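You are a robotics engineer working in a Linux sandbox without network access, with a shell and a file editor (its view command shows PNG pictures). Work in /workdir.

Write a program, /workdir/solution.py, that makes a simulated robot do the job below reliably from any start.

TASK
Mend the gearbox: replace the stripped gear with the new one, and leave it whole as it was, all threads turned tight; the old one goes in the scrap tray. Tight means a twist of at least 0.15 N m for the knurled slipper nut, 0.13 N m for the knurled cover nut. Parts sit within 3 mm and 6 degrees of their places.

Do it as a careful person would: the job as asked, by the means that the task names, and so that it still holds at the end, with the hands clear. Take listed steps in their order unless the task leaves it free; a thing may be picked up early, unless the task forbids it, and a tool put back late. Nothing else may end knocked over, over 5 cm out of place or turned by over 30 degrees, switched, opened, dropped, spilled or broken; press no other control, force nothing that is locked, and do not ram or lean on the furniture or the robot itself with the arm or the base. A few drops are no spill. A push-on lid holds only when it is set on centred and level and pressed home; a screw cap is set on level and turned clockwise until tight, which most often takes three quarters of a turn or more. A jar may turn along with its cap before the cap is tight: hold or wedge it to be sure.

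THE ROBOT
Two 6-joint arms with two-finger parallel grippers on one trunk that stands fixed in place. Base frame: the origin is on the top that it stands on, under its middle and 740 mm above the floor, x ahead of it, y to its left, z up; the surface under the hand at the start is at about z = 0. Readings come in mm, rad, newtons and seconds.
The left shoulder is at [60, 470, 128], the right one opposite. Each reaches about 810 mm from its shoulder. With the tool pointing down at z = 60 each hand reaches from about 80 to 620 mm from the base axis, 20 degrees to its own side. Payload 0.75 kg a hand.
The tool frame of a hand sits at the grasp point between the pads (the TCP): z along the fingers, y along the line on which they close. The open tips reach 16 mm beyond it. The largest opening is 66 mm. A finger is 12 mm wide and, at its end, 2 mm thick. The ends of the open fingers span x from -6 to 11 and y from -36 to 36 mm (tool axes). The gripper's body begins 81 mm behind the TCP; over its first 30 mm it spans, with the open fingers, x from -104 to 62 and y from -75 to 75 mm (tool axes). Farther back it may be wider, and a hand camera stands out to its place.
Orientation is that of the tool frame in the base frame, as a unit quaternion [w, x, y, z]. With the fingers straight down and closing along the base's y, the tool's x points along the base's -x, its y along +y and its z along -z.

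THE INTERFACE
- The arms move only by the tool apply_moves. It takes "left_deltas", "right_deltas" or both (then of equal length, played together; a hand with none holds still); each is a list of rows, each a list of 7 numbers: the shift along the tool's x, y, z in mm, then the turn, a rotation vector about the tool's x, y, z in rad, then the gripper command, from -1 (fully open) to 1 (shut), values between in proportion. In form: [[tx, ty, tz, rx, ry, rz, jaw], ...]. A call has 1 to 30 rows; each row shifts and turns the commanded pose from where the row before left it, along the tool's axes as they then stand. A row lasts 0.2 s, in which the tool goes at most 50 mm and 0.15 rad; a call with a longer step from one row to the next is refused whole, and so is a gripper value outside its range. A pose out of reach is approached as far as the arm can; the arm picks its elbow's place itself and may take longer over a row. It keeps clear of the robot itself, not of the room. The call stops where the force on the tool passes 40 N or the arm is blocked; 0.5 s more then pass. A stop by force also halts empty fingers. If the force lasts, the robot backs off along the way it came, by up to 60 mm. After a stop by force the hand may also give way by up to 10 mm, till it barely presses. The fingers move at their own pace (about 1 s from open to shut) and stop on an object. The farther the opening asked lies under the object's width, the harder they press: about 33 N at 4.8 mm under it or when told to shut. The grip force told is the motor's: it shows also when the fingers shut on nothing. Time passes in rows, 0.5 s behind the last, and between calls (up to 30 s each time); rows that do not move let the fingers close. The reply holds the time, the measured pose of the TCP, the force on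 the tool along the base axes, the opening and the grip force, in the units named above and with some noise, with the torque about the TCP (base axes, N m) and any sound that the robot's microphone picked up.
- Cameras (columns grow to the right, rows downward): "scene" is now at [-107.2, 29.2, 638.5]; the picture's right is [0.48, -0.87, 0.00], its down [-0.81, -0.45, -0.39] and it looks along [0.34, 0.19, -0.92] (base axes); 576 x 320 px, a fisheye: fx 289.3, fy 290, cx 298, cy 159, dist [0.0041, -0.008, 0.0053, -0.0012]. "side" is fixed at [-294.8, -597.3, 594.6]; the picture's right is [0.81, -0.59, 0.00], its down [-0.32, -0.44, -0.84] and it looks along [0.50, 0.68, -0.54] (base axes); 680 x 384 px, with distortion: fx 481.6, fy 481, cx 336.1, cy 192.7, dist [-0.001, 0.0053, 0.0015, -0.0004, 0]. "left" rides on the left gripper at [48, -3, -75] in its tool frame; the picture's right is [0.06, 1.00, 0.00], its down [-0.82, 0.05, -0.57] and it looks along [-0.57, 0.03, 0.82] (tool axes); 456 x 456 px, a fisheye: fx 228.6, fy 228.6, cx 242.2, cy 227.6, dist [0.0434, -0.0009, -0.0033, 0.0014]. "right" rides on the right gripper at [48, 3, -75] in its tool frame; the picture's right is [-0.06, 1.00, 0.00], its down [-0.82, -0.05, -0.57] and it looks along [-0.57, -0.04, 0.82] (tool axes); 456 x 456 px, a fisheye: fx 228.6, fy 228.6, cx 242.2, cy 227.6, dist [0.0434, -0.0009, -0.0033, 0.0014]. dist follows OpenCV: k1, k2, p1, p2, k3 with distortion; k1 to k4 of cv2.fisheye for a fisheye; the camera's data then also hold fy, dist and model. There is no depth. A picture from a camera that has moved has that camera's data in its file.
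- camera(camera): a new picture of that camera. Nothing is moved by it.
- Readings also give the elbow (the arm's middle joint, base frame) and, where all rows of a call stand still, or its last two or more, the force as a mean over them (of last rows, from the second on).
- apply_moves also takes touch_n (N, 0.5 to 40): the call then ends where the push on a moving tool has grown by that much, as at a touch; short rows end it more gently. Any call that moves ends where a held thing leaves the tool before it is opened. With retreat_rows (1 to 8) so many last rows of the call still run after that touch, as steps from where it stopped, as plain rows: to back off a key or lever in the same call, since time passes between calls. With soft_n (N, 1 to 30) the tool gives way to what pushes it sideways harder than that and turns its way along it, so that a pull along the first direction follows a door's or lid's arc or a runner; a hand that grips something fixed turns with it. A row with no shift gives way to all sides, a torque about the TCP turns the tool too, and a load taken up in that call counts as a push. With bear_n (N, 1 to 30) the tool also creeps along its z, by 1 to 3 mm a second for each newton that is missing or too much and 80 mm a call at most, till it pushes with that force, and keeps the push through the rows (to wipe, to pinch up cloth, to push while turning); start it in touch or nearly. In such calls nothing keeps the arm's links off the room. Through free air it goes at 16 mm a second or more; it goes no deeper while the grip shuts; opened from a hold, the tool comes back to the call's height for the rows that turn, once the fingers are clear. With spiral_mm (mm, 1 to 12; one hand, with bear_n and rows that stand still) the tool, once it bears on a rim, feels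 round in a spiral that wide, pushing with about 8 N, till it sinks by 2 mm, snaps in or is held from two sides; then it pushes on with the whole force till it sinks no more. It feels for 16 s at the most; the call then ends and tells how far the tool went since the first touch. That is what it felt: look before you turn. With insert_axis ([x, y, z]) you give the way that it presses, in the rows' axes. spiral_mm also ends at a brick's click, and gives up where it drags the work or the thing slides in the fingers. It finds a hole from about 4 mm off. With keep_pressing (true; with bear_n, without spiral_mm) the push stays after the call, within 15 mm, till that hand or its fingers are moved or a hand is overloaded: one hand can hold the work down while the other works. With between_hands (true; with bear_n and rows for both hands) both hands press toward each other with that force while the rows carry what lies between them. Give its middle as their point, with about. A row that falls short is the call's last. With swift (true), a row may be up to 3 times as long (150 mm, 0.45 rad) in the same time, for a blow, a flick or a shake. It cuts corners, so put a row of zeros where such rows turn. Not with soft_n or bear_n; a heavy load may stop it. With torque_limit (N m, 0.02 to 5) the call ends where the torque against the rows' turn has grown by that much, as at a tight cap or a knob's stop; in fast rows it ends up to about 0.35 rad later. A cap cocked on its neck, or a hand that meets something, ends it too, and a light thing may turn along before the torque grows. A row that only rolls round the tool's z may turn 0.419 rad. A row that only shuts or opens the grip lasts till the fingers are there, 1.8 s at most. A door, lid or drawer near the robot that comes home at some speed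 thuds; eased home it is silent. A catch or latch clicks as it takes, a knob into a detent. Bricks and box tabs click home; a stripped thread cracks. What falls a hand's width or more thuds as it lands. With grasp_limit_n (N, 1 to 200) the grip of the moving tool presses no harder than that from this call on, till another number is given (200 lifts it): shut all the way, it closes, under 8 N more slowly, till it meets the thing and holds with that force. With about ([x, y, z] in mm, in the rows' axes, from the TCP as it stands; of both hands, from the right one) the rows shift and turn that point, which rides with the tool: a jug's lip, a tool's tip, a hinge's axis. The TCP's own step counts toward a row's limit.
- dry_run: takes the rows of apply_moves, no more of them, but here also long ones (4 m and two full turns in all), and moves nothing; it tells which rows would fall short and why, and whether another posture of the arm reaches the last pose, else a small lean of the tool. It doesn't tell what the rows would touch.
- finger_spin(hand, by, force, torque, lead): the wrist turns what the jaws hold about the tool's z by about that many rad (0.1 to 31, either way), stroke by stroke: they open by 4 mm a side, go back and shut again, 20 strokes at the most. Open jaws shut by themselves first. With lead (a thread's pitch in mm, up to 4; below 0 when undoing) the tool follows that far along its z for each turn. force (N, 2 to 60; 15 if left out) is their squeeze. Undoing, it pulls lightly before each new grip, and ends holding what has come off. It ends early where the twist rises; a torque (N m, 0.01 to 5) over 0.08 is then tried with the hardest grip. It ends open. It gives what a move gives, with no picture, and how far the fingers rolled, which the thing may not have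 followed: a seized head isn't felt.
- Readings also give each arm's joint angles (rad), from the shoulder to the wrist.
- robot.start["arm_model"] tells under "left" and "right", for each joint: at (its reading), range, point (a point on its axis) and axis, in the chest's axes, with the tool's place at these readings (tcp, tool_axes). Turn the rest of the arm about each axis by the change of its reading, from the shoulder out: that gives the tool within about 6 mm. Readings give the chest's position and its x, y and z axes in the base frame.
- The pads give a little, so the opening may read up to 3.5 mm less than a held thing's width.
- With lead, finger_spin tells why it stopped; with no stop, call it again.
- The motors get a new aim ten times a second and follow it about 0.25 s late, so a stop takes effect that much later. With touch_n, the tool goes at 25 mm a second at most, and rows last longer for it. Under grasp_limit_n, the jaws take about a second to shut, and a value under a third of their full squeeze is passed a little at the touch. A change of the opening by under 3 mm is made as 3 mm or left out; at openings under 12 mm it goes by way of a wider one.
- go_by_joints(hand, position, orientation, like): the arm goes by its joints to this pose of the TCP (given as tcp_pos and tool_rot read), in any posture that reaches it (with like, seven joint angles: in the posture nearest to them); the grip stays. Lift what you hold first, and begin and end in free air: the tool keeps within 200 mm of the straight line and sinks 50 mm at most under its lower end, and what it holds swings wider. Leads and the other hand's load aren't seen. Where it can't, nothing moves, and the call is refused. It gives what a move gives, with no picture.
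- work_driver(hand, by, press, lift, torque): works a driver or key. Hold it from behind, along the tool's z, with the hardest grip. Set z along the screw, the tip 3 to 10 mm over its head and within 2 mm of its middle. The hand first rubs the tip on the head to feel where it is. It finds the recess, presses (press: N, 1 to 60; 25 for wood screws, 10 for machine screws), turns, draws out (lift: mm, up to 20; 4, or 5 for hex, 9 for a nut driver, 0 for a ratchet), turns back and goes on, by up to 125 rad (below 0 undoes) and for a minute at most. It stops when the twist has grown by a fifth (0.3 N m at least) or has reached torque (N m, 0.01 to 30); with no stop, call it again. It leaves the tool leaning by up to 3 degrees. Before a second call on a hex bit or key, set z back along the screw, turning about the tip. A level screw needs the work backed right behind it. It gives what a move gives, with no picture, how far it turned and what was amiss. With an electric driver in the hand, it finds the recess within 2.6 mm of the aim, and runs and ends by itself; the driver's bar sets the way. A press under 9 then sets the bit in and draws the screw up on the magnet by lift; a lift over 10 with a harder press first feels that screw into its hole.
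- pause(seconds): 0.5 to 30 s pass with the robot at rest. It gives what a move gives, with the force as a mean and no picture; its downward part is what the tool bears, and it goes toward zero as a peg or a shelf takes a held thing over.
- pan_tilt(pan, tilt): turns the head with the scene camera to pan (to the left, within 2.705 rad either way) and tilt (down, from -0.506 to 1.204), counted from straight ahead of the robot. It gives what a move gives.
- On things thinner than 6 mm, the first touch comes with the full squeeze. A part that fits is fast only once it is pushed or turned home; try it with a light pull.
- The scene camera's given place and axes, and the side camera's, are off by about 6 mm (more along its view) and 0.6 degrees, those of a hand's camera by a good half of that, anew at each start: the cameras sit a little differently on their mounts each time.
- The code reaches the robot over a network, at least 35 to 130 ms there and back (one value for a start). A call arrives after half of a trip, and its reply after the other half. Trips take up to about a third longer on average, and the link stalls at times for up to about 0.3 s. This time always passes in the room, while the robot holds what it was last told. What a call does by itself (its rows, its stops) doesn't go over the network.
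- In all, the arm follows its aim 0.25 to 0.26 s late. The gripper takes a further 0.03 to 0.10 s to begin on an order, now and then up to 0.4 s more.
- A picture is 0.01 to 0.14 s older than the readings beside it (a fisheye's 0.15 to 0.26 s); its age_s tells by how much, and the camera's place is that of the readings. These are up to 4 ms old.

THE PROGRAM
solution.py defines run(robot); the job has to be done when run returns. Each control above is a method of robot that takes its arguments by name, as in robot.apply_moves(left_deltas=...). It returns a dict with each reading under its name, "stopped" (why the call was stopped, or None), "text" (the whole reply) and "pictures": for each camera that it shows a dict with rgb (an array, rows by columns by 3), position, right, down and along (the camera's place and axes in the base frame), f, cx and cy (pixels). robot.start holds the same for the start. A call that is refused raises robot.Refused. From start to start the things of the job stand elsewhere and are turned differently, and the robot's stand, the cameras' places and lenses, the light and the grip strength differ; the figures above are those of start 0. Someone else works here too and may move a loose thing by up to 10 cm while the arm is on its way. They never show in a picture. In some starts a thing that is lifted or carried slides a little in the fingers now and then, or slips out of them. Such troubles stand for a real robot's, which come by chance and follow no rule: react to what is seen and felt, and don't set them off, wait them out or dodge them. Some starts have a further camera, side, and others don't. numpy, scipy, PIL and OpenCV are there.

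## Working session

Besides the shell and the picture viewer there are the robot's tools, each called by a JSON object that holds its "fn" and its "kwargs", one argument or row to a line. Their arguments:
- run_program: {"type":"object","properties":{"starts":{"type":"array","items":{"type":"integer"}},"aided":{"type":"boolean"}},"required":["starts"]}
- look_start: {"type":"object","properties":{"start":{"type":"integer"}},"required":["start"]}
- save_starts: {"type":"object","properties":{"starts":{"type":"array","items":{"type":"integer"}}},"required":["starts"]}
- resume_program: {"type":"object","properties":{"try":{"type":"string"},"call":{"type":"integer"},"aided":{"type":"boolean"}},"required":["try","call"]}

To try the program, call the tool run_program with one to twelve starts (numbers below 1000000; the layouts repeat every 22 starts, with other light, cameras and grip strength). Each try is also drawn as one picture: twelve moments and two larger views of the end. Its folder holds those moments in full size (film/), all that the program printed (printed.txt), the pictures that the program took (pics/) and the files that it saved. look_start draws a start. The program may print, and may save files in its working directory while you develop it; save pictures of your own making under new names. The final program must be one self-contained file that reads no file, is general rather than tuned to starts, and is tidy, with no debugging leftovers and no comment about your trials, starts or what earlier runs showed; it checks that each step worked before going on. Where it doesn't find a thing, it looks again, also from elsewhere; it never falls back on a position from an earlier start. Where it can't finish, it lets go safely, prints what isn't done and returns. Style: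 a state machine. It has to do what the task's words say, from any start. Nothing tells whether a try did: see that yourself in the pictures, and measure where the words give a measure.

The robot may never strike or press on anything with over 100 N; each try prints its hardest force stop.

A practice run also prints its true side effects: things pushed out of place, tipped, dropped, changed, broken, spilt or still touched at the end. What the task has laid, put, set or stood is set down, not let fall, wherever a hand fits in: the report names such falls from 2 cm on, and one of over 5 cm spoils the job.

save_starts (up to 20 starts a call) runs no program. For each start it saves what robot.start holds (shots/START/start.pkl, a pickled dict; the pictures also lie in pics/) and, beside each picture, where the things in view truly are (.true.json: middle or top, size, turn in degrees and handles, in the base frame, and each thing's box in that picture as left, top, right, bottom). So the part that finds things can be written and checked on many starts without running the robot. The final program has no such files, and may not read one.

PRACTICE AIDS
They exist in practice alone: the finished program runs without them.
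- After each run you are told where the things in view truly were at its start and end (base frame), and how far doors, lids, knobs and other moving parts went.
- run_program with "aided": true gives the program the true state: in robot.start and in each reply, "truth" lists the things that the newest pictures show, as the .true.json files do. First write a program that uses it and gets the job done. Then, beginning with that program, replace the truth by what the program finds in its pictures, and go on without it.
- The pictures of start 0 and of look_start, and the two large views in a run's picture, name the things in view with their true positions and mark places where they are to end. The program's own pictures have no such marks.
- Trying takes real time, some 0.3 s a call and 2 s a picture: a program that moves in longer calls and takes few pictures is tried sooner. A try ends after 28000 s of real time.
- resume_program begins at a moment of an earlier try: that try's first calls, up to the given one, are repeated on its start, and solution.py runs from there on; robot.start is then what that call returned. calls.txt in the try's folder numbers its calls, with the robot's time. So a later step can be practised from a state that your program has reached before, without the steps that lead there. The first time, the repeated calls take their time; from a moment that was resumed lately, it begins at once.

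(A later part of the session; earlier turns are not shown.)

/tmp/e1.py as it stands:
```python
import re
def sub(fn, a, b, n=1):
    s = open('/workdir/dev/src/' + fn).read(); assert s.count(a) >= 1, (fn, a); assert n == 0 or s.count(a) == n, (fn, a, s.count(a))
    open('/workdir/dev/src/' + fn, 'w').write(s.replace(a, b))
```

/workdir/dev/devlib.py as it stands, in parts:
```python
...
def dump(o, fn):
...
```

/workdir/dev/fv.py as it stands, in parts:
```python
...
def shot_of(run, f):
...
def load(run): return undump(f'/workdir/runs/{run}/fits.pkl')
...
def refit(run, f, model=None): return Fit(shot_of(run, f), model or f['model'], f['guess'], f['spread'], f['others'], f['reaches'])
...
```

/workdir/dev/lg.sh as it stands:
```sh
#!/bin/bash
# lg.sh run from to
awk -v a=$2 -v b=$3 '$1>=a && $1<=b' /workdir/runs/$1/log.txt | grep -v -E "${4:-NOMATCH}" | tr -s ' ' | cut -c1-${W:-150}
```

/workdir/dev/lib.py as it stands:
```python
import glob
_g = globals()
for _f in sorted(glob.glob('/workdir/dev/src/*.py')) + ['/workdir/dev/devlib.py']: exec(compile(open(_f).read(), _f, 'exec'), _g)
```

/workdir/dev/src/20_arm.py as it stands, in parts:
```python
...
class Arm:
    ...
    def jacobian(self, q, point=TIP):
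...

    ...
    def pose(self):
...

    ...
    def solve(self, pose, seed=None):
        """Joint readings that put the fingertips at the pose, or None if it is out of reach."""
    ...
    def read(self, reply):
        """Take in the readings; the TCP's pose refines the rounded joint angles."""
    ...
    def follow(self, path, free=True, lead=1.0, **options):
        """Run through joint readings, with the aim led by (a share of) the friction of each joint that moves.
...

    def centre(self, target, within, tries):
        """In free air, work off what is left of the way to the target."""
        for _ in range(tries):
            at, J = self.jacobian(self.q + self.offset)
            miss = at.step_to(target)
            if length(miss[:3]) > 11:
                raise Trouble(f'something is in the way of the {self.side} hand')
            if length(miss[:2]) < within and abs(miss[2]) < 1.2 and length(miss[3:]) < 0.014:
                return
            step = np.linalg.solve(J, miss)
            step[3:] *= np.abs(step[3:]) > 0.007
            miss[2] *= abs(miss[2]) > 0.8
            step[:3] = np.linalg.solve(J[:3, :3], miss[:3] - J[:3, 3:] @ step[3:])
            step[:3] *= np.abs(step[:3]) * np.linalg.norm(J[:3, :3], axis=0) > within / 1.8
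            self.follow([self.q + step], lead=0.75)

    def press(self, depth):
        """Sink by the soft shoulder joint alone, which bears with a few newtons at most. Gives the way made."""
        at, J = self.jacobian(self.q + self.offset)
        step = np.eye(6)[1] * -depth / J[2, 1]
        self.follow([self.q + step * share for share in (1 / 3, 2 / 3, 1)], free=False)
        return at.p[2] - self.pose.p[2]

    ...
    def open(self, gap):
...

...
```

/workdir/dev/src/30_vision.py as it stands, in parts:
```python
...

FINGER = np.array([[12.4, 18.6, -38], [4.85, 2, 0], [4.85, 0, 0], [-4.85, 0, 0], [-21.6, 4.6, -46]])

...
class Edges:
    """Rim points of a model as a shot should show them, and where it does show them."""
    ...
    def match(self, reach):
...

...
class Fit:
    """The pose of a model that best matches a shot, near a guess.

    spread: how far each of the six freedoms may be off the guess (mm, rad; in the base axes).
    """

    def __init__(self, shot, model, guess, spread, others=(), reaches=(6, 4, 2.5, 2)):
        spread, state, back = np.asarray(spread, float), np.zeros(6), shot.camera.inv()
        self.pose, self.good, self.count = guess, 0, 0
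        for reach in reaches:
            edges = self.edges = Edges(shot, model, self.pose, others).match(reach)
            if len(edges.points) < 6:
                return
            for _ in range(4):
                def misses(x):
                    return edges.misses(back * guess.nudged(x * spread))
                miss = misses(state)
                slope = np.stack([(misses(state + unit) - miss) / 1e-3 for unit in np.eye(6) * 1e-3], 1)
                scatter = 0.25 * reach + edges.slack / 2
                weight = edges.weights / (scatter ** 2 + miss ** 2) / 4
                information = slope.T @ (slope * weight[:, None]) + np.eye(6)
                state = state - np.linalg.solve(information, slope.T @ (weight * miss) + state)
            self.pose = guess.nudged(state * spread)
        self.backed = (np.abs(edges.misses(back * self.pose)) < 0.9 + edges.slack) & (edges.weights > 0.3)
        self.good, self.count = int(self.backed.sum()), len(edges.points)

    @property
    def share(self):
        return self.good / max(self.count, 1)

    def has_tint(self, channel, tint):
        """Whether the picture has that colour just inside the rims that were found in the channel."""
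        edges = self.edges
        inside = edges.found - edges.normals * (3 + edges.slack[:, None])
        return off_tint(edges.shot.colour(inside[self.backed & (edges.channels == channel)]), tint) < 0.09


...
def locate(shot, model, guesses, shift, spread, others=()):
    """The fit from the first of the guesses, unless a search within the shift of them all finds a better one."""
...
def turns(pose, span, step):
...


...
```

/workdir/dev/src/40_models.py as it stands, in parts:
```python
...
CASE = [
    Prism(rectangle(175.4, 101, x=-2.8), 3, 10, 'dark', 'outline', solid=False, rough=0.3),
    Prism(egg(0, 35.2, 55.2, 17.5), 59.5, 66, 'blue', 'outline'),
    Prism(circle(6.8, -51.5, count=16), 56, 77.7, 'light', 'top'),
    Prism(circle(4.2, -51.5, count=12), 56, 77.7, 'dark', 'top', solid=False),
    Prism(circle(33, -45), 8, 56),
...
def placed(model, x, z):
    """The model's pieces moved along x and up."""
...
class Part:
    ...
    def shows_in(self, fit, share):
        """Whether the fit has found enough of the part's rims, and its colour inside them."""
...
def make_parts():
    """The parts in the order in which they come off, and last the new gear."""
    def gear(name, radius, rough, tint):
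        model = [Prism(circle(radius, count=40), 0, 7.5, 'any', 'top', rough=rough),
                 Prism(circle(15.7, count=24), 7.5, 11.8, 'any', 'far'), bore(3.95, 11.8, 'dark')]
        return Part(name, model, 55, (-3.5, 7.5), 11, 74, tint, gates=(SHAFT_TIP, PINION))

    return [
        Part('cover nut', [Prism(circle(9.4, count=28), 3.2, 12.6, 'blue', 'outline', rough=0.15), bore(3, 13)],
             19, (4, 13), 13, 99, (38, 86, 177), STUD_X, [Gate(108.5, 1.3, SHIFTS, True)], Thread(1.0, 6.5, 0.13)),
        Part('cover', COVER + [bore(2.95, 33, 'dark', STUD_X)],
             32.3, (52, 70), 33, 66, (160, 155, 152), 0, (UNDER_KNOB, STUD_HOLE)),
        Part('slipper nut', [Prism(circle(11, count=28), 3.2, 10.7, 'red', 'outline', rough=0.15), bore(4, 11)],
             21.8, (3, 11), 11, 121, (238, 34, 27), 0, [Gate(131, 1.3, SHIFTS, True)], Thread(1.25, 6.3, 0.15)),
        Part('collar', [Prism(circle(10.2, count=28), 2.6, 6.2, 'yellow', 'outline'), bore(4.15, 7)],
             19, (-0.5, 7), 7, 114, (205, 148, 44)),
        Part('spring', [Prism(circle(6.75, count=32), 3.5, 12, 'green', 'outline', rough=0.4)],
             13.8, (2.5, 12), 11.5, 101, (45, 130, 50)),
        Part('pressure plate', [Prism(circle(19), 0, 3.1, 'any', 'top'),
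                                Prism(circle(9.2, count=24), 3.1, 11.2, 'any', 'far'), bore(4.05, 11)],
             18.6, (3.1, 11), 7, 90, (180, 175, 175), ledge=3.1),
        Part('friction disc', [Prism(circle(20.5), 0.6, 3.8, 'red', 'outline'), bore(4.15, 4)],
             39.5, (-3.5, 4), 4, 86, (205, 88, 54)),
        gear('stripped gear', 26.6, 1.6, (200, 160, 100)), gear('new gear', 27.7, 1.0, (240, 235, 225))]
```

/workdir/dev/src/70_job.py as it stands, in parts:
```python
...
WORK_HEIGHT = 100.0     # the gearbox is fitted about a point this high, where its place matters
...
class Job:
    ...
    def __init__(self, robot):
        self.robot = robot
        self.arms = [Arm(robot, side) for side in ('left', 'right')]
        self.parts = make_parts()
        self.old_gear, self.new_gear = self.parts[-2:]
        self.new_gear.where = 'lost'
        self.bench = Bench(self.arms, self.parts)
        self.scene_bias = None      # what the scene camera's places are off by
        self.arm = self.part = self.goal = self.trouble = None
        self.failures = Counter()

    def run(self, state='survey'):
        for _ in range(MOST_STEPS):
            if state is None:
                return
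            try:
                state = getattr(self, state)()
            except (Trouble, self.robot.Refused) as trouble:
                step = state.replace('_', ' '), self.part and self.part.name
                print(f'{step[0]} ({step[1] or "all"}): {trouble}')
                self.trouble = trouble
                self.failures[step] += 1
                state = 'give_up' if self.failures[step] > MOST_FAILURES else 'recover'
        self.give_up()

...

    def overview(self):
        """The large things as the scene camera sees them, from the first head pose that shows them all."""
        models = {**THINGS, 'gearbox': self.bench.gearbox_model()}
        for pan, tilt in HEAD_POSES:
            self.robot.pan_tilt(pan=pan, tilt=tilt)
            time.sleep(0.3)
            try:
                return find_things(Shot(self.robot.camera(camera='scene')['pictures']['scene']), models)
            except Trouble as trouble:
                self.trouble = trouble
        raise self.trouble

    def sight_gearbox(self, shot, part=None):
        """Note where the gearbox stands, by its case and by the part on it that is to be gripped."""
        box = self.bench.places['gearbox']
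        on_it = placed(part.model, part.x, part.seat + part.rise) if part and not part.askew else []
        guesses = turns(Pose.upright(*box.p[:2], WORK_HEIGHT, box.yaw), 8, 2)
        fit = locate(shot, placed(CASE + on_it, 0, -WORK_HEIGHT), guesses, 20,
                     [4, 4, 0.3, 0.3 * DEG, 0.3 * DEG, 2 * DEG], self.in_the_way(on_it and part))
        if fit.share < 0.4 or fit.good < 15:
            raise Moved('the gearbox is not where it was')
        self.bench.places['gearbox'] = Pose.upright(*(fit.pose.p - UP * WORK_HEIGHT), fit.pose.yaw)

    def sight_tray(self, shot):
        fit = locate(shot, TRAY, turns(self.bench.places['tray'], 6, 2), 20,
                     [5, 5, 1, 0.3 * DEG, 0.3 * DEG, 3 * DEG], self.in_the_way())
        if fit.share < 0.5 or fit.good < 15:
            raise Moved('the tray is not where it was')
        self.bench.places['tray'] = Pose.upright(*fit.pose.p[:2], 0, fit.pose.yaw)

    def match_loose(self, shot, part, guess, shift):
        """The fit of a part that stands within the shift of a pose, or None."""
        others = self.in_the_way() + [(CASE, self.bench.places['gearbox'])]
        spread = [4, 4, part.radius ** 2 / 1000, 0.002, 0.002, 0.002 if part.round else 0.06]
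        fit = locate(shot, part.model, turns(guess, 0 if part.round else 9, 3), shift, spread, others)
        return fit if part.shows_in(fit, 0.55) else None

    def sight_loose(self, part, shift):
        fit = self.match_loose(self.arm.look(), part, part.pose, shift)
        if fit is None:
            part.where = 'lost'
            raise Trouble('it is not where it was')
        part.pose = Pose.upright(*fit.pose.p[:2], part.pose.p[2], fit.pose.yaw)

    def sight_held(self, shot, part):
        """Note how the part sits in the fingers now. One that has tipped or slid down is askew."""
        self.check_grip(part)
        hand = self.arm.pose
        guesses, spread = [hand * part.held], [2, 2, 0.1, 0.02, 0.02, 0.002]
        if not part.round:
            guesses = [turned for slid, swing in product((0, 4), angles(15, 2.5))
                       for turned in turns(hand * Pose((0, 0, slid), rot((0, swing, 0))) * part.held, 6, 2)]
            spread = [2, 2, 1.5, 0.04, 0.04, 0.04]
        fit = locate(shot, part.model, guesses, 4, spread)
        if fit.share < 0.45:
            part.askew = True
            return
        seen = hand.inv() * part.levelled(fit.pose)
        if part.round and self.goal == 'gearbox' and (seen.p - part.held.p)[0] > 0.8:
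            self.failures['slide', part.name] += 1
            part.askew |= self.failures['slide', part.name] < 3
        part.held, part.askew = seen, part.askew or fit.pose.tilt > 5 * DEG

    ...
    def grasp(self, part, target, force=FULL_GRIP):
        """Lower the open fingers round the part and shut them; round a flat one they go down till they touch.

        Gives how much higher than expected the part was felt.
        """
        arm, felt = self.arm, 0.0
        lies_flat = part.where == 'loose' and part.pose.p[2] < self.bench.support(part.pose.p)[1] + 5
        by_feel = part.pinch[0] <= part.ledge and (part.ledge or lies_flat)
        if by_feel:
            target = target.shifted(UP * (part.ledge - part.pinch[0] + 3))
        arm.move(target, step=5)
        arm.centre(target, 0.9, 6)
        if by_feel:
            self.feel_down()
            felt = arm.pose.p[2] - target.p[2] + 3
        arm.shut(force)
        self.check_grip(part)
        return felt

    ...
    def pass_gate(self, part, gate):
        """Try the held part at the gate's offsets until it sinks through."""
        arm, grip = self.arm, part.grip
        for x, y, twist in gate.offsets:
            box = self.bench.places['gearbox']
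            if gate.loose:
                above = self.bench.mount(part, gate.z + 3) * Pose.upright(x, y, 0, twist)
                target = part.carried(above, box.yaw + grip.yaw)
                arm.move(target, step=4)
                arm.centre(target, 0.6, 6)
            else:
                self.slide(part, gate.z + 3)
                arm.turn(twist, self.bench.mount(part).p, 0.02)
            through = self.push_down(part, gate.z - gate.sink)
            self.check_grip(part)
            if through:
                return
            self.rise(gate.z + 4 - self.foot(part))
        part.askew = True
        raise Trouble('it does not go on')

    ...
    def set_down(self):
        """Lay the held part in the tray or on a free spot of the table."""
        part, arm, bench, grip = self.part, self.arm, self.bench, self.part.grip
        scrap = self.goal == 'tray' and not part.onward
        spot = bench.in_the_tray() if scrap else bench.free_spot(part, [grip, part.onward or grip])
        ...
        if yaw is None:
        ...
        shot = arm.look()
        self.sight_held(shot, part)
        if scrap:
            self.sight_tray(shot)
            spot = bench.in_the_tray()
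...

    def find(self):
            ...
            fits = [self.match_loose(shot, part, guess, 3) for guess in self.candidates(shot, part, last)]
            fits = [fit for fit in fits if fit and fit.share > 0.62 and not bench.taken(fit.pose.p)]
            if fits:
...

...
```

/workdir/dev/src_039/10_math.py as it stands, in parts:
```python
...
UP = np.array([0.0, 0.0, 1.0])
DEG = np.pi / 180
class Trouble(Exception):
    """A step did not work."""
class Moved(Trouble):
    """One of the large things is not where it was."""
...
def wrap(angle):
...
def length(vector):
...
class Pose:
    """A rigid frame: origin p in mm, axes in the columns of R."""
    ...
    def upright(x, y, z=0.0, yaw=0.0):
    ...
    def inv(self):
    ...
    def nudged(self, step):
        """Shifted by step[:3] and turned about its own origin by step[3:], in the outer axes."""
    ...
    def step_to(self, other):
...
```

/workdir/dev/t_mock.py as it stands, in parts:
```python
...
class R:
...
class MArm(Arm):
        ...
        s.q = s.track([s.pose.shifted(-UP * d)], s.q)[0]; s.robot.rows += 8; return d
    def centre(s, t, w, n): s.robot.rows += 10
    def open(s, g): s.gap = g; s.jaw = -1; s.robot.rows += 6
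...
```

```bash
cd /workdir/dev; cp -r src src_040; cat > /tmp/p1.py <<'EOF'
exec(open('/tmp/e1.py').read())
sub('30_vision.py', '''    spread: how far each of the six freedoms may be off the guess (mm, rad; in the base axes).
    """

    def __init__(self, shot, model, guess, spread, others=(), reaches=(6, 4, 2.5, 2)):
        spread, state, back = np.asarray(spread, float), np.zeros(6), shot.camera.inv()
        self.pose, self.good, self.count = guess, 0, 0
        for reach in reaches:
            edges = self.edges = Edges(shot, model, self.pose, others).match(reach)
            if len(edges.points) < 6:
                return
            for _ in range(4):
                def misses(x):
                    return edges.misses(back * guess.nudged(x * spread))
                miss = misses(state)
                slope = np.stack([(misses(state + unit) - miss) / 1e-3 for unit in np.eye(6) * 1e-3], 1)
                scatter = 0.25 * reach + edges.slack / 2
                weight = edges.weights / (scatter ** 2 + miss ** 2) / 4
                information = slope.T @ (slope * weight[:, None]) + np.eye(6)
                state = state - np.linalg.solve(information, slope.T @ (weight * miss) + state)
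            self.pose = guess.nudged(state * spread)
        self.backed = (np.abs(edges.misses(back * self.pose)) < 0.9 + edges.slack) & (edges.weights > 0.3)
''', '''    spread: how far each of the six freedoms may be off the guess (mm, rad; in the base axes).
    A seventh freedom is how far a camera lets colours bleed over their rims.
    """

    def __init__(self, shot, model, guess, spread, others=(), reaches=(6, 4, 2.5, 2)):
        def misses(x):
            return edges.misses(back * guess.nudged(x[:6] * spread)) + x[6] * bleed

        state, back = np.zeros(7), shot.camera.inv()
        self.pose, self.good, self.count = guess, 0, 0
        for reach in reaches:
            edges = self.edges = Edges(shot, model, self.pose, others).match(reach)
            if len(edges.points) < 6:
                return
            bleed = BLEED * np.isin(edges.channels, ('blue', 'yellow', 'red', 'green'))
            for _ in range(4):
                miss = misses(state)
                slope = np.stack([(misses(state + unit) - miss) / 1e-3 for unit in np.eye(7) * 1e-3], 1)
                scatter = 0.25 * reach + edges.slack / 2
                weight = edges.weights / (scatter ** 2 + miss ** 2) / 4
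                information = slope.T @ (slope * weight[:, None]) + np.eye(7)
                state = state - np.linalg.solve(information, slope.T @ (weight * miss) + state)
            self.pose = guess.nudged(state[:6] * spread)
        self.backed = (np.abs(misses(state)) < 0.9 + edges.slack) & (edges.weights > 0.3)
        self.bleed = state[6] * BLEED
''')
sub('30_vision.py', '''FINGER = np.array(''', '''BLEED = 0.5     # pixels
FINGER = np.array(''')
EOF
python /tmp/p1.py
cat > st3.py <<'EOF'
exec(open('/workdir/dev/fv.py').read().split("if __name__")[0])
from collections import defaultdict
from multiprocessing import Pool
def one(d):
    run = os.path.basename(d); best = {}; out = []
    for f in load(run):
        if f['tag'] in ('sight_gearbox', 'sight_held', 'sight_loose', 'sight_tray'):
            k = (f['n'], f['tag'])
            if k not in best or f['good'] > best[k]['good']: best[k] = f
    cnt = Counter()
    for (n, tag), f in best.items():
        cnt[tag, f['part']] += 1
        if tag == 'sight_gearbox' and f['good'] > .62 * f['count'] and cnt[tag, f['part']] % 6: continue
        r = refit(run, f)
        out.append((tag, f['part'] if tag != 'sight_tray' else '', run[1:3] + '_' + run[9:], n, f['good'], f['count'], r.good, r.count, getattr(r, 'bleed', 0), length((r.pose.p - f['pose'].p)[:2]), f['side']))
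    return out
with Pool(2) as p: R = sum(p.map(one, sorted(glob.glob('/workdir/runs/039_*') + glob.glob('/workdir/runs/040_*'))), [])
pickle.dump(R, open('/tmp/st3.pkl', 'wb'))
S = defaultdict(list)
for r in R: S[r[:2]].append(r[2:])
for k, v in sorted(S.items()):
    v.sort(key=lambda x: x[4] / max(x[5], 1)); seen = []; out = []
    for x in v:
        if x[0] not in seen and len(seen) < 4: seen.append(x[0]); out.append(f'{x[2]}>{x[4]}/{x[5]}@{x[0]}:{x[1]}')
    o = [x[2] / max(x[3], 1) for x in v]; nw = [x[4] / max(x[5], 1) for x in v]
    print(k[0][6:], k[1], len(v), f'p5 {np.percentile(o, 5):.2f}>{np.percentile(nw, 5):.2f} bl {np.percentile([x[6] for x in v], [2, 50, 98])} d95 {np.percentile([x[7] for x in v], 95):.2f}', *out)
EOF
time OMP_NUM_THREADS=1 python st3.py
```

```text
gearbox collar 1 p5 0.97>0.96 bl [-0.27 -0.27 -0.27] d95 0.11 95>93/97@39_55:646
gearbox cover 4 p5 0.55>0.57 bl [-0.44 -0.37  0.33] d95 0.16 80>83/145@39_55:128 82>81/141@39_35:415 96>97/164@40_125:199 82>88/143@40_55:122
gearbox cover nut 148 p5 0.57>0.60 bl [-0.33  0.02  0.31] d95 0.10 8>9/28@40_125:726 32>33/60@40_122:697 64>60/95@39_29:894 80>80/105@40_35:239
gearbox friction disc 8 p5 0.58>0.59 bl [-0.32 -0.02  0.37] d95 0.32 52>52/90@39_38:428 50>52/84@39_31:800 73>80/119@40_128:379 87>87/90@40_120:399
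gearbox new gear 1 p5 0.58>0.64 bl [-0.3 -0.3 -0.3] d95 0.19 49>54/85@40_128:446
gearbox pressure plate 1 p5 0.99>0.99 bl [-0.07 -0.07 -0.07] d95 0.03 92>92/93@39_24:643
gearbox slipper nut 113 p5 0.70>0.73 bl [-0.44 -0.09  0.19] d95 0.14 92>92/135@39_28:689 81>87/124@40_125:580 103>98/139@40_55:752 98>99/139@40_122:536
gearbox stripped gear 2 p5 0.62>0.67 bl [-0.71 -0.58 -0.45] d95 0.26 73>78/119@39_28:404 84>88/98@39_39:574
held collar 124 p5 0.53>0.56 bl [-0.65 -0.09  0.42] d95 0.18 8>15/34@39_31:646 18>18/35@39_39:753 18>18/34@40_125:525 19>19/34@39_42:552
held cover 108 p5 0.72>0.72 bl [0. 0. 0.] d95 0.00 42>42/68@40_120:140 40>40/60@40_122:582 51>51/75@39_55:138 53>53/76@40_55:851
held cover nut 114 p5 0.75>0.80 bl [-0.51 -0.02  0.4 ] d95 0.07 20>20/36@40_122:616 26>27/38@39_31:417 27>28/36@40_129:251 30>29/37@39_29:841
held friction disc 140 p5 0.41>0.52 bl [-1.05 -0.34 -0.01] d95 0.45 12>11/44@39_44:421 19>21/44@40_128:539 28>26/45@39_31:784 29>30/44@40_120:397
held new gear 69 p5 0.70>0.70 bl [0. 0. 0.] d95 0.00 41>41/62@39_31:752 42>42/62@40_122:331 43>43/62@40_35:753 45>45/64@39_29:474
held pressure plate 114 p5 0.68>0.68 bl [0. 0. 0.] d95 0.00 21>21/48@40_125:344 24>24/48@39_38:322 27>27/49@39_24:609 31>31/49@39_35:633
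held slipper nut 116 p5 0.62>0.69 bl [-0.59 -0.15  0.28] d95 0.11 18>20/38@40_128:302 21>22/36@39_31:627 23>24/37@39_28:619 21>24/36@40_122:476
held spring 112 p5 0.72>0.74 bl [-0.4  -0.07  0.3 ] d95 0.17 10>10/18@40_120:270 14>13/20@39_55:394 13>13/19@40_55:564 14>14/18@39_28:527
held stripped gear 48 p5 0.78>0.78 bl [0. 0. 0.] d95 0.00 48>48/67@39_39:587 48>48/64@39_31:728 58>58/75@40_35:732 51>51/64@40_122:308
loose collar 83 p5 0.65>0.78 bl [-0.78 -0.22  0.38] d95 0.25 0>0/46@39_55:591 34>32/46@40_113:268 27>33/46@40_124:234 36>36/46@39_28:542
loose cover 64 p5 0.70>0.70 bl [0. 0. 0.] d95 0.00 56>56/83@40_122:147 58>58/83@39_28:252 59>59/84@40_124:141 57>57/81@40_128:147
loose cover nut 68 p5 0.83>0.83 bl [-0.34  0.01  0.36] d95 0.05 37>36/46@39_29:834 36>36/46@40_122:607 35>37/46@40_124:122 39>39/46@39_31:1145
loose friction disc 103 p5 0.59>0.72 bl [-0.68 -0.21  0.2 ] d95 0.24 32>35/54@40_128:485 42>42/54@40_122:354 46>46/54@40_125:371 47>46/54@40_129:501
loose new gear 46 p5 0.77>0.77 bl [0. 0. 0.] d95 0.00 55>55/72@40_115:388 55>55/72@40_55:450 57>57/74@40_128:418 57>57/72@39_29:468
loose pressure plate 70 p5 0.67>0.67 bl [0. 0. 0.] d95 0.00 5>5/68@40_120:421 37>37/63@40_128:374 40>40/67@40_129:535 46>46/61@40_124:393
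loose slipper nut 73 p5 0.75>0.78 bl [-0.47 -0.19  0.11] d95 0.07 35>35/46@40_122:464 40>40/46@40_124:214 41>42/46@39_28:320 42>42/46@39_31:886
loose spring 75 p5 0.84>0.88 bl [-0.45  0.    0.27] d95 0.16 0>0/32@39_39:707 0>0/32@39_44:539 28>28/32@40_124:428 27>28/32@40_125:329
loose stripped gear 43 p5 0.72>0.72 bl [0. 0. 0.] d95 0.00 50>50/73@40_122:701 51>51/73@39_31:1486 52>52/72@40_124:715 53>53/73@39_29:1036
tray  42 p5 0.81>0.80 bl [-0.37 -0.1   0.46] d95 0.33 16>16/21@40_55:437 36>38/49@40_113:801 42>41/51@39_39:1278 25>25/31@40_128:407
real	0m27.248s
user	0m48.132s
sys	0m1.212s
```

```bash
cd /workdir/dev; sed -i 's/^BLEED = 0.5 /BLEED = 0.7 /' src/30_vision.py; sed -i 's/Prism(circle(20.5), 0.6, 3.8/Prism(circle(20.35), 0.6, 3.8/' src/40_models.py
sed -i 's/        r = refit(run, f)/        r = refit(run, f, PM[f["part"]] if tag in ("sight_held", "sight_loose") else None)/; s/^def one(d):/PM = {p.name: p.model for p in make_parts()}\ndef one(d):/' st3.py; OMP_NUM_THREADS=1 python st3.py | grep -E "disc|collar|nut|spring"; python fv.py 040_start128:539,485,302 039_start44:421 039_start31:784,646 040_start120:397,270 040_start125:726,344 040_start122:697,616
```

```text
gearbox collar 1 p5 0.97>0.96 bl [-0.3 -0.3 -0.3] d95 0.12 95>93/97@39_55:646
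gearbox cover nut 148 p5 0.57>0.62 bl [-0.47  0.02  0.38] d95 0.17 9>9/27@40_125:719 32>35/61@40_122:697 61>59/95@39_29:944 80>80/105@40_35:239
gearbox friction disc 8 p5 0.58>0.59 bl [-0.37 -0.02  0.43] d95 0.38 52>52/90@39_38:428 50>52/84@39_31:800 73>79/119@40_128:379 87>87/90@40_120:399
gearbox slipper nut 113 p5 0.70>0.72 bl [-0.52 -0.11  0.21] d95 0.16 92>93/135@39_28:689 103>97/139@40_55:752 81>87/124@40_125:580 98>99/139@40_122:536
held collar 124 p5 0.53>0.56 bl [-0.86 -0.12  0.64] d95 0.20 8>16/34@39_31:646 18>17/35@39_39:753 20>18/33@39_30:840 18>19/34@40_125:525
held cover nut 114 p5 0.75>0.81 bl [-0.72 -0.03  0.61] d95 0.09 20>20/36@40_122:616 30>27/37@39_29:841 26>28/38@39_31:417 31>29/36@39_44:246
held friction disc 140 p5 0.41>0.64 bl [-1.17 -0.29  0.26] d95 0.83 12>12/44@39_44:421 22>26/45@40_128:559 28>28/45@39_31:784 27>30/44@40_129:512
held slipper nut 116 p5 0.62>0.72 bl [-0.91 -0.19  0.4 ] d95 0.18 18>24/38@40_128:302 23>24/37@39_28:619 26>25/37@39_24:707 25>26/37@39_30:863
held spring 112 p5 0.72>0.77 bl [-0.57 -0.11  0.4 ] d95 0.23 10>11/18@40_120:270 13>13/19@40_55:564 14>14/20@39_55:394 14>14/18@39_28:527
loose collar 83 p5 0.65>0.78 bl [-0.87 -0.24  0.44] d95 0.27 0>0/46@39_55:591 34>32/46@40_113:268 27>33/46@40_124:234 36>36/46@39_28:542
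loose cover nut 68 p5 0.83>0.83 bl [-0.39  0.02  0.41] d95 0.06 37>36/46@39_29:834 36>36/46@40_122:607 35>37/46@40_124:122 39>39/46@39_31:1145
loose friction disc 103 p5 0.59>0.74 bl [-0.56 -0.03  0.44] d95 0.30 28>34/54@40_128:474 42>42/54@40_122:354 45>45/54@40_125:428 47>46/54@40_129:501
loose slipper nut 73 p5 0.75>0.80 bl [-0.55 -0.22  0.13] d95 0.07 33>34/46@40_122:482 40>40/46@40_124:214 41>42/46@39_28:320 42>42/46@39_31:886
loose spring 75 p5 0.84>0.88 bl [-0.61  0.    0.34] d95 0.19 0>0/32@39_39:707 0>0/32@39_44:539 28>28/32@40_124:428 27>28/32@40_125:329
```

View /tmp/s.png

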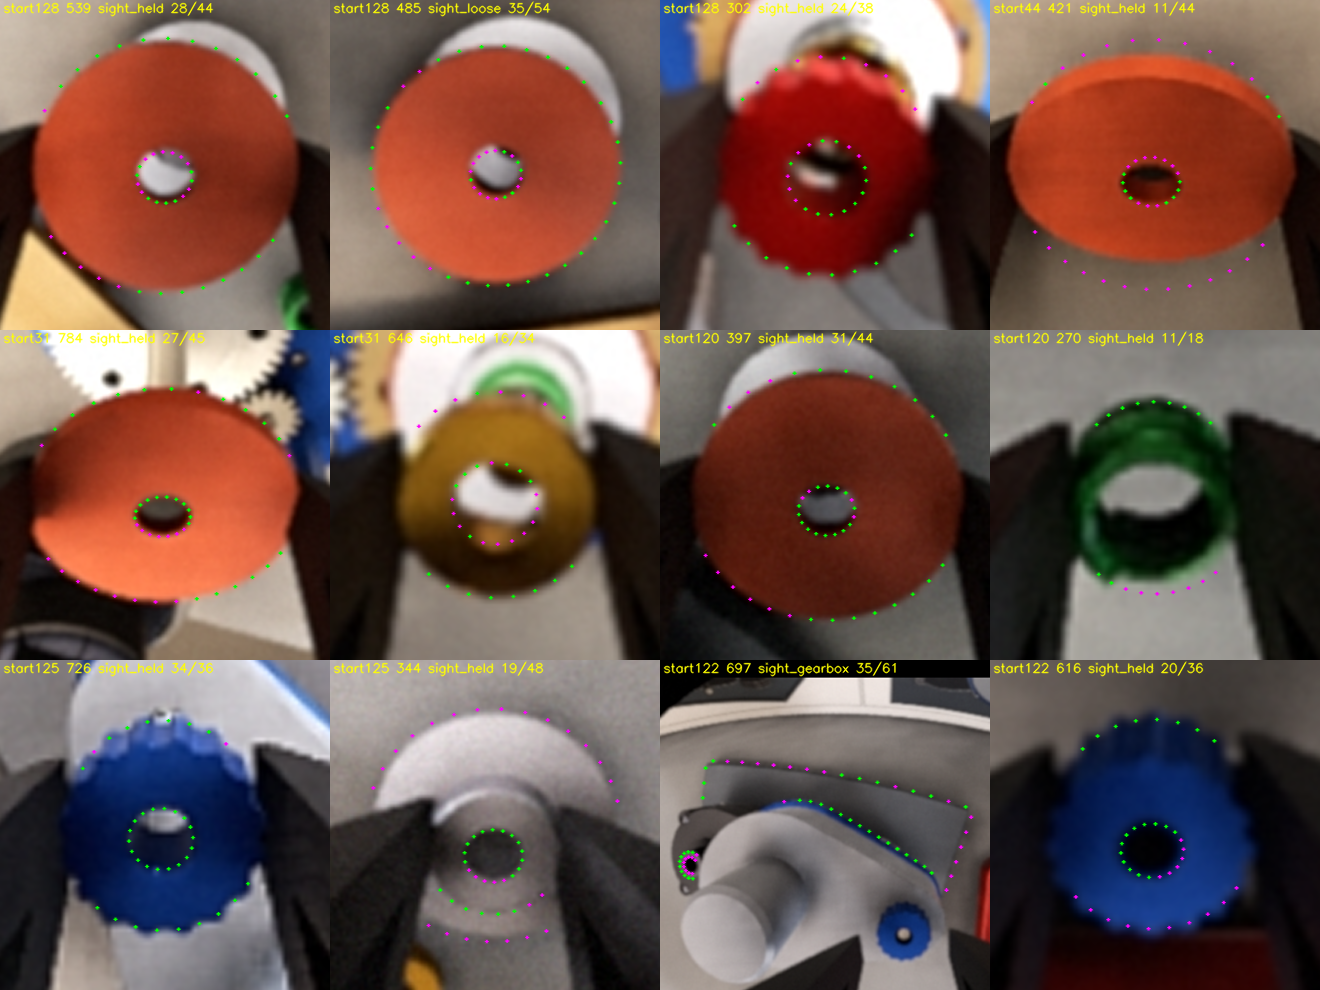

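```bash
cd /workdir/dev; cat > /tmp/p2.py <<'EOF'
exec(open('/tmp/e1.py').read())
sub('30_vision.py', "        self.bleed = state[6] * BLEED\n", "")
# centre
s = open('/workdir/dev/src/20_arm.py').read()
a, b = s.index('    def centre('), s.index('    def press(')
sub('20_arm.py', s[a:b], '''    def centre(self, target, within, tries=6):
        """In free air, work off what is left of the way to the target, sparing the joints that stick most."""
        weight = 1 / np.array([within, within, 1.2, 0.02, 0.02, 0.02])
        for _ in range(tries):
            at, J = self.jacobian(self.q + self.offset)
            miss = at.step_to(target)
            if length(miss[:3]) > 11:
                raise Trouble(f'something is in the way of the {self.side} hand')
            if length(miss[:2]) < within and abs(miss[2]) < 1.2 and length(miss[3:]) < 0.02:
                return
            system, stick = J * weight[:, None], np.array([0.1, 0.35, 0.15, 0.1, 0.1, 0.1])
            gains = np.linalg.norm(system, axis=0)
            for _ in range(2):
                step = np.linalg.solve(system.T @ system + np.diag((stick * gains) ** 2), system.T @ (miss * weight))
                stick = np.where(np.abs(step) * gains < 0.4, 1e3, stick)
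            self.follow([self.q + step], lead=0.75)

''')
sub('70_job.py', 'arm.centre(target, 0.9, 6)', 'arm.centre(target, 0.9)')
sub('70_job.py', 'arm.centre(target, 0.6, 6)', 'arm.centre(target, 0.6)')
sub('40_models.py', '19, (4, 13), 13, 99', '19, (3, 13), 13, 99')
sub('40_models.py', '21.8, (3, 11), 11, 121', '21.8, (0, 11), 11, 121')
sub('40_models.py', '39.5, (-3.5, 4), 4, 86', '39.5, (-3, 4), 4, 86')
EOF
python /tmp/p2.py; sed -i 's/def centre(s, t, w, n)/def centre(s, t, w)/' t_mock.py
cat > st4.py <<'EOF'
exec(open('/workdir/dev/fv.py').read().split("if __name__")[0])
from multiprocessing import Pool
P = make_parts(); cover = P[1]
def one(d):
    run = os.path.basename(d); best = {}; out = []
    for f in load(run):
        if f['tag'] == 'sight_gearbox' and f['part'] == 'cover nut':
            if f['n'] not in best or f['good'] > best[f['n']]['good']: best[f['n']] = f
    for n, f in best.items():
        r = refit(run, f)
        oth = [o for o in f['others'] if not (len(o[0]) == len(cover.model) and o[0][0].top == 33)]
        if len(oth) == len(f['others']): continue
        r2 = Fit(shot_of(run, f), f['model'] + placed(cover.model, 0, 66 - 100), f['guess'], f['spread'], oth)
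        stud = lambda r: r.pose((56, 0, 5))
        out.append((run[1:3] + '_' + run[9:], n, len(f['model']) > len(CASE), r.good, r.count, r2.good, r2.count, *(r.pose.R.T @ (stud(r2) - stud(r)))[:2], wrap(r2.pose.yaw - r.pose.yaw) / DEG))
    return out
with Pool(2) as p: R = sum(p.map(one, sorted(glob.glob('/workdir/runs/039_*') + glob.glob('/workdir/runs/040_*'))), [])
for w in (True, False):
    v = [r for r in R if r[2] == w]; A = np.array([r[3:] for r in v]); print(w, len(v), 'old', np.percentile(A[:, 0] / A[:, 1], [0, 5, 50]), np.percentile(A[:, 0], [0, 5, 50]), 'new', np.percentile(A[:, 2] / A[:, 3], [0, 5, 50]), np.percentile(A[:, 2], [0, 5, 50]), 'd', A[:, 4:].mean(0), A[:, 4:].std(0), np.abs(A[:, 4:]).max(0))
    for r in sorted(v, key=lambda r: r[5] / r[6])[:5]: print('   ', r[:7], np.array(r[7:]))
    for r in sorted(v, key=lambda r: -np.hypot(r[7], r[8]))[:5]: print('  d', r[:7], np.array(r[7:]))
EOF
OMP_NUM_THREADS=1 python st4.py
```

```text
True 828 old [0.59 0.77 0.92] [48. 58. 80.] new [0.46 0.65 0.81] [ 72.    82.35 101.  ] d [ 0.04 -0.   -0.1 ] [0.12 0.09 0.36] [1.82 1.41 1.78]
    ('40_122', 662, True, 65, 102, 72, 157) [0.22 0.03 0.01]
    ('40_122', 668, True, 59, 100, 76, 158) [ 0.17  0.07 -0.05]
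    ('40_122', 656, True, 65, 100, 77, 157) [ 0.33 -0.03 -0.  ]
    ('40_122', 640, True, 63, 100, 83, 160) [ 0.97 -0.12 -0.05]
    ('40_122', 634, True, 63, 102, 82, 158) [0.41 0.04 0.  ]
  d ('40_122', 628, True, 64, 102, 88, 160) [ 1.82 -1.41 -0.92]
  d ('40_122', 640, True, 63, 100, 83, 160) [ 0.97 -0.12 -0.05]
  d ('40_122', 55, True, 55, 61, 102, 128) [ 0.66  0.02 -0.18]
  d ('40_122', 103, True, 53, 58, 90, 118) [ 0.59 -0.12 -0.09]
  d ('40_122', 109, True, 48, 58, 81, 115) [ 0.43 -0.17 -0.31]
False 62 old [0.33 0.41 0.9 ] [ 9. 11. 41.] new [0.49 0.54 0.78] [33.  36.2 65.5] d [ 0.07  0.28 -0.13] [0.41 0.72 0.43] [1.51 1.78 1.31]
    ('40_125', 712, False, 10, 26, 33, 67) [-0.15 -1.26 -0.34]
    ('40_125', 726, False, 11, 28, 33, 67) [-0.08 -1.43 -1.31]
    ('40_125', 705, False, 11, 27, 33, 66) [-0.01 -1.33 -0.89]
    ('40_125', 719, False, 9, 27, 36, 67) [-0.02 -1.38 -1.04]
    ('40_122', 697, False, 35, 61, 71, 121) [ 0.61 -0.23 -0.22]
  d ('40_38', 765, False, 37, 47, 64, 86) [0.13 1.78 0.6 ]
  d ('40_55', 887, False, 67, 67, 114, 143) [0.11 1.54 0.46]
  d ('40_55', 968, False, 13, 15, 66, 84) [ 1.51  0.27 -1.04]
  d ('40_125', 726, False, 11, 28, 33, 67) [-0.08 -1.43 -1.31]
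  d ('40_125', 733, False, 11, 27, 46, 71) [ 0.33 -1.39 -0.95]
```

```bash
cd /workdir/dev; cat > st5.py <<'EOF'
exec(open('/workdir/dev/fv.py').read().split("if __name__")[0])
P = make_parts(); cover = P[1]; A = []
for d in sorted(glob.glob('/workdir/runs/039_*') + glob.glob('/workdir/runs/040_*')):
    run = os.path.basename(d); best = {}
    for f in load(run):
        if f['tag'] == 'sight_gearbox' and f['part'] == 'cover nut':
            if f['n'] not in best or f['good'] > best[f['n']]['good']: best[f['n']] = f
    fs = list(best.values()); stud = lambda r: r.pose((56, 0, 5))
    for f, g in zip(fs, fs[1:]):
        if len(f['model']) == len(CASE) and len(g['model']) > len(CASE) and g['n'] - f['n'] < 60:
            oth = [o for o in f['others'] if not (len(o[0]) == len(cover.model) and o[0][0].top == 33)]
            if len(oth) == len(f['others']): continue
            r, r2, t = refit(run, f), Fit(shot_of(run, f), f['model'] + placed(cover.model, 0, 66 - 100), f['guess'], f['spread'], oth), refit(run, g)
            A.append([length((stud(r) - stud(t))[:2]), length((stud(r2) - stud(t))[:2])]); print(run, f['n'], g['n'], np.array(A[-1]), r.good, r.count, r2.good, r2.count)
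print(np.mean(A, 0), np.max(A, 0))
EOF
OMP_NUM_THREADS=1 python st5.py
```

```text
039_start24 891 899 [0.05 0.39] 35 35 59 63
039_start28 808 820 [0.43 0.51] 20 28 40 66
039_start29 845 856 [0.86 0.71] 36 50 58 84
039_start30 1119 1130 [0.85 1.24] 38 42 61 68
039_start31 1155 1162 [0.37 0.53] 36 37 62 65
039_start39 1128 1141 [0.09 0.6 ] 47 48 67 75
039_start42 813 825 [0.5  0.61] 41 47 57 80
039_start55 952 959 [0.32 0.62] 46 48 99 117
039_start70 762 769 [0.5 0.5] 30 32 51 68
040_start111 606 618 [0.48 0.66] 29 30 55 75
040_start113 684 693 [0.57 0.44] 43 48 69 78
040_start115 681 690 [0.72 0.63] 52 59 80 93
040_start120 664 673 [0.9  0.44] 51 60 94 109
040_start122 620 628 [1.42 1.82] 39 61 88 119
040_start124 608 617 [0.53 0.74] 39 48 49 79
040_start129 747 757 [0.64 0.71] 31 34 45 67
040_start35 1145 1159 [0.56 1.73] 30 33 81 104
040_start38 683 690 [0.87 1.32] 41 48 62 80
040_start55 889 897 [1.53 0.32] 46 47 79 116
[0.64 0.76] [1.53 1.82]
```

```bash
cd /workdir/dev; cat > /tmp/p3.py <<'EOF'
exec(open('/tmp/e1.py').read())
sub('70_job.py', '''"""Note where the gearbox stands, by its case and by the part on it that is to be gripped."""''',
 '''"""Note where the gearbox stands, by its case and a part on it. After a look round, a poor view is let pass."""''')
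sub('70_job.py', '''        if fit.share < 0.4 or fit.good < 15:
            raise Moved('the gearbox is not where it was')
        self.bench.places['gearbox'] = Pose.upright(*(fit.pose.p - UP * WORK_HEIGHT), fit.pose.yaw)
''', '''        if fit.share >= 0.4 and fit.good >= 15:
            self.bench.places['gearbox'] = Pose.upright(*(fit.pose.p - UP * WORK_HEIGHT), fit.pose.yaw)
        elif self.doubt('gearbox', 1):
            raise Moved('the gearbox is not where it was')
''')
sub('70_job.py', '''        if fit.share < 0.5 or fit.good < 15:
            raise Moved('the tray is not where it was')
        self.bench.places['tray'] = Pose.upright(*fit.pose.p[:2], 0, fit.pose.yaw)
''', '''        if fit.share >= 0.5 and fit.good >= 15:
            self.bench.places['tray'] = Pose.upright(*fit.pose.p[:2], 0, fit.pose.yaw)
        elif self.doubt('tray', 1):
            raise Moved('the tray is not where it was')
''')
sub('70_job.py', '''    def overview(self):''', '''    def doubt(self, what, times):
        """Whether to act on a doubt: only the first few times that it comes up with the present part and goal."""
        self.doubts[what, self.part, self.goal] += 1
        return self.doubts[what, self.part, self.goal] <= times

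    def overview(self):''')
sub('70_job.py', "        self.failures = Counter()\n", "        self.failures, self.doubts = Counter(), Counter()\n")
sub('70_job.py', '''                step = state.replace('_', ' '), self.part and self.part.name
                print(f'{step[0]} ({step[1] or "all"}): {trouble}')
                self.trouble = trouble
''', '''                print(f'{state.replace("_", " ")} ({self.part.name if self.part else "all"}): {trouble}')
                self.trouble, step = trouble, (state, self.part, self.part and round(self.part.rise))
''')
sub('70_job.py', '''        """The fit of a part that stands within the shift of a pose, or None."""''', '''        """The best fit of the part standing within the shift of a pose."""''')
sub('70_job.py', '''        fit = locate(shot, part.model, turns(guess, 0 if part.round else 9, 3), shift, spread, others)
        return fit if part.shows_in(fit, 0.55) else None
''', '''        return locate(shot, part.model, turns(guess, 0 if part.round else 9, 3), shift, spread, others)
''')
sub('70_job.py', '''        if fit is None:
            part.where = 'lost'
''', '''        if not (part.shows_in(fit, 0.55) or shift < 5 and fit.share > 0.4):
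            part.where = 'lost'
''')
sub('70_job.py', "if fit and fit.share > 0.62 and not", "if part.shows_in(fit, 0.62) and not")
sub('70_job.py', '''            part.askew = True
            return
        seen''', '''            part.askew |= self.doubt('hold', 2)
            return
        seen''')
sub('70_job.py', '''            self.failures['slide', part.name] += 1
            part.askew |= self.failures['slide', part.name] < 3
''', '''            part.askew |= self.doubt('slide', 2)
''')
sub('70_job.py', '''            self.sight_held(shot, part)
            self.sight_gearbox(shot)
''', '''            self.sight_held(shot, part)
            self.sight_gearbox(shot, self.parts[1] if part.x else None)
''')
EOF
python /tmp/p3.py; grep -n "sight_gearbox(shot)" src/70_job.py; cd /workdir/runs; for r in 039_* 040_*; do echo "$r: $(grep -E 'TROUBLE|ASKEW' $r/log.txt | tr -s ' ' | sed -E 's/held .*tilt ([0-9.]+).*ASKEW.*/ASKEW\1/; s/TROUBLE//' | cut -c1-48 | head -12 | tr '\n' ';')"; done
```

```text
411:                self.sight_gearbox(shot)
483:        self.sight_gearbox(shot)
513:        self.sight_gearbox(shot)
039_start24:  604 ASKEW1.5; 604  it sits askew in the fingers; 609 ASKEW0.7;
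039_start28:  550 ASKEW0.1; 552 ASKEW0.6; 573 ASKEW0.2; 575 ASKEW0.7; 619 ASKEW0.1; 619  it sits askew in the fingers; 624 ASKEW0.4; 781 ASKEW0.2; 783 ASKEW0.7;
039_start29: 
039_start30: 
039_start31:  646 ASKEW0.5; 649 ASKEW0.4;
039_start35:  672  the left hand has no free way to [432. 181; 674  the left hand has no free way to [432. 181; 676  the left hand has no free way to [432. 181; 678  the left hand has no free way to [432. 181; 680  the left hand has no free way to [432. 181;
039_start38:  409  stopped in row 21 (left hand): the held th; 431  it is nowhere to be seen; 450  no hand can take it there; 452  no hand can take it there; 454  no hand can take it there; 456  no hand can take it there; 458  no hand can take it there;
039_start39:  530  stopped in row 6 (right hand): the held th; 546  stopped in row 5 (right hand): the held th; 567  stopped in row 7 (right hand): the held th; 585 ASKEW0.3; 587 ASKEW0.9; 707  it is not where it was; 994  stopped in row 11 (right hand): the held t;
039_start42: 
039_start44:  416  something lies under it; 421 ASKEW1.2; 539  it is not where it was; 544  no hand can take it there; 546  no hand can take it there; 548  no hand can take it there; 550  no hand can take it there;
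039_start55:  591  it is not where it was; 619  it does not go down to its seat; 623 ASKEW1.0; 652  it does not go down to its seat; 656 ASKEW0.6;
039_start70:  512 ASKEW0.1; 514 ASKEW0.3; 565 ASKEW0.7; 567 ASKEW0.2;
040_start111: 
040_start113: 
040_start115:  512 ASKEW0.2; 514 ASKEW0.4;
040_start120:  251  it is not where it was; 306  stopped in row 6 (right hand): the held th; 421  it is not where it was; 462  it is not where it was;
040_start122:  471 ASKEW0.8; 471  it sits askew in the fingers; 476 ASKEW0.4;
040_start124:  288  the fingers are 46 mm apart on it;
040_start125:  344 ASKEW1.3; 550 ASKEW0.4; 552 ASKEW0.2; 705  the gearbox is not where it was; 712  the gearbox is not where it was; 719  the gearbox is not where it was; 726  the gearbox is not where it was; 733  the gearbox is not where it was;
040_start128:  325 ASKEW0.1; 327 ASKEW0.9; 383 ASKEW0.5; 385 ASKEW0.4; 452  it is not where it was; 463  it is not where it was; 474  it is not where it was; 491 ASKEW0.1; 493 ASKEW0.2; 516 ASKEW1.2; 516  it sits askew in the fingers; 520 ASKEW0.6;
040_start129: 
040_start35:  588  stopped in row 9 (right hand): the held th; 603  stopped in row 7 (right hand): the held th; 835  it is not where it was;1038  the fingers are 0 mm apart on it;
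040_start38: 
040_start55:  564 ASKEW0.2; 566 ASKEW0.1; 968  the gearbox is not where it was;
```

```bash
cd /workdir/dev; for x in 039_start38:398:412 039_start39:520:533 039_start39:560:570 039_start39:985:998 040_start120:296:311 040_start35:578:606 040_start35:1030:1040; do IFS=: read r a b <<< "$x"; echo "--- $r"; W=170 ./lg.sh $r $a $b "box|tint|press|turn"; done
```

```text
--- 039_start38
 400 loose 54/54 [0.1 -0.1 0.0] [387.1 320.4 0.0] T[386, 325] y-65 t0 z[0.0, 4.0]
 402 loose 54/54 [0.1 0.1 0.0] [387.1 320.5 0.0] T[386, 325] y-65 t0 z[0.0, 4.0]
 406 grasp felt -1.4 miss [-0.6 -3.3 -0.0 -0.0 0.1 -0.4] gap 38.9 25.3
 408 held 44/44 [-0.2 -3.2 -0.0] [-2.3 0.1 0.1] tilt 0.4 gap 38.9 foot 18.3 T[385, 322] y-67 t0 z[20.0, 24.0]
 408 grip left [60.0 3.0 0.0] onward False
 408 == put_on friction disc t=781
 409 !! 409 apply_moves stopped in row 21 (left hand): the held thing left the tool; the commanded pose is now the measured one ['stopped in row 21 (left hand): the held 
 409 TROUBLE stopped in row 21 (left hand): the held thing left the tool; the commanded pose is now the measured one
 409 == recover friction disc t=787
 412 == find friction disc t=791
--- 039_start39
 525 grasp felt 0.0 miss [0.3 0.2 0.2 0.0 -0.2 -0.1] gap 38.6 32.8
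 527 held 41/44 [-0.7 0.1 -0.1] [-2.0 -0.2 -0.4] tilt 0.5 gap 38.6 foot 140.3 T[146, 40] y-65 t0 z[140.0, 145.0]
 527 grip right [45.0 12.0 0.0] onward True
 527 == set_down friction disc t=971
 529 held 44/44 [-0.0 0.0 0.0] [-2.0 -0.2 -0.4] tilt 1.1 gap 38.6 foot 24.5 T[258, -309] y-8 t0 z[24.0, 28.0]
 530 !! 530 apply_moves stopped in row 6 (right hand): the held thing left the tool; the commanded pose is now the measured one ['stopped in row 6 (right hand): the held 
 530 TROUBLE stopped in row 6 (right hand): the held thing left the tool; the commanded pose is now the measured one
 530 == recover friction disc t=979
--- 039_start39
 566 grasp felt 0.0 miss [-0.3 0.5 -0.7 -0.1 -0.2 0.3] gap 54.8 32.8
 567 !! 567 apply_moves stopped in row 7 (right hand): the held thing left the tool; the commanded pose is now the measured one ['stopped in row 7 (right hand): the held 
 567 TROUBLE stopped in row 7 (right hand): the held thing left the tool; the commanded pose is now the measured one
 567 grip right [45.0 12.0 0.0] onward False
 567 == recover stripped gear t=1053
 570 == find stripped gear t=1060
--- 039_start39
 993 grasp felt 0.0 miss [-0.8 -0.1 5.6 0.8 -0.3 0.4] gap 21.4 17.6
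 994 !! 994 apply_moves stopped in row 11 (right hand): the held thing left the tool; the commanded pose is now the measured one ['stopped in row 11 (right hand): the hel
 994 TROUBLE stopped in row 11 (right hand): the held thing left the tool; the commanded pose is now the measured one
 994 == recover slipper nut t=1846
 996 == screw_on slipper nut t=1850
--- 040_start120
 297 loose 57/63 [-2.0 -0.4 0.0] [275.7 13.4 0.0] T[281, 14] y67 t0 z[0.0, 11.0]
 297 == take_off friction disc t=622
 305 grasp felt 0.0 miss [0.2 -0.3 0.1 -0.0 -0.1 -0.1] gap 39.9 33.4
 306 !! 306 apply_moves stopped in row 6 (right hand): the held thing left the tool; the commanded pose is now the measured one ['stopped in row 6 (right hand): the held 
 306 TROUBLE stopped in row 6 (right hand): the held thing left the tool; the commanded pose is now the measured one
 306 grip right [30.0 0.0 0.0] onward True
 306 == recover friction disc t=640
 309 == find friction disc t=647
--- 040_start35
 579 grasp felt 0.0 miss [0.1 0.1 -0.5 -0.0 -0.3 -0.2] gap 21.5 18.1
 587 grasp felt 0.0 miss [0.2 0.1 0.4 0.1 0.1 0.1] gap 21.8 17.4
 588 !! 588 apply_moves stopped in row 9 (right hand): the held thing left the tool; the commanded pose is now the measured one ['stopped in row 9 (right hand): the held 
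 588 TROUBLE stopped in row 9 (right hand): the held thing left the tool; the commanded pose is now the measured one
 588 grip right [11.1 -3.0 2.8] onward True
 588 == recover slipper nut t=965
 590 == unscrew slipper nut t=969
 602 grasp felt 0.0 miss [0.2 0.0 -1.3 -0.5 0.2 -0.0] gap 21.5 32.4
 603 !! 603 apply_moves stopped in row 7 (right hand): the held thing left the tool; the commanded pose is now the measured one ['stopped in row 7 (right hand): the held 
 603 TROUBLE stopped in row 7 (right hand): the held thing left the tool; the commanded pose is now the measured one
 603 grip right [11.4 -3.0 2.8] onward True
 603 == recover slipper nut t=991
 605 == unscrew slipper nut t=995
--- 040_start35
1038 ! grasp the fingers are 0 mm apart on it []
1038 TROUBLE the fingers are 0 mm apart on it
1038 == recover slipper nut t=1760
1040 == screw_on slipper nut t=1763
```

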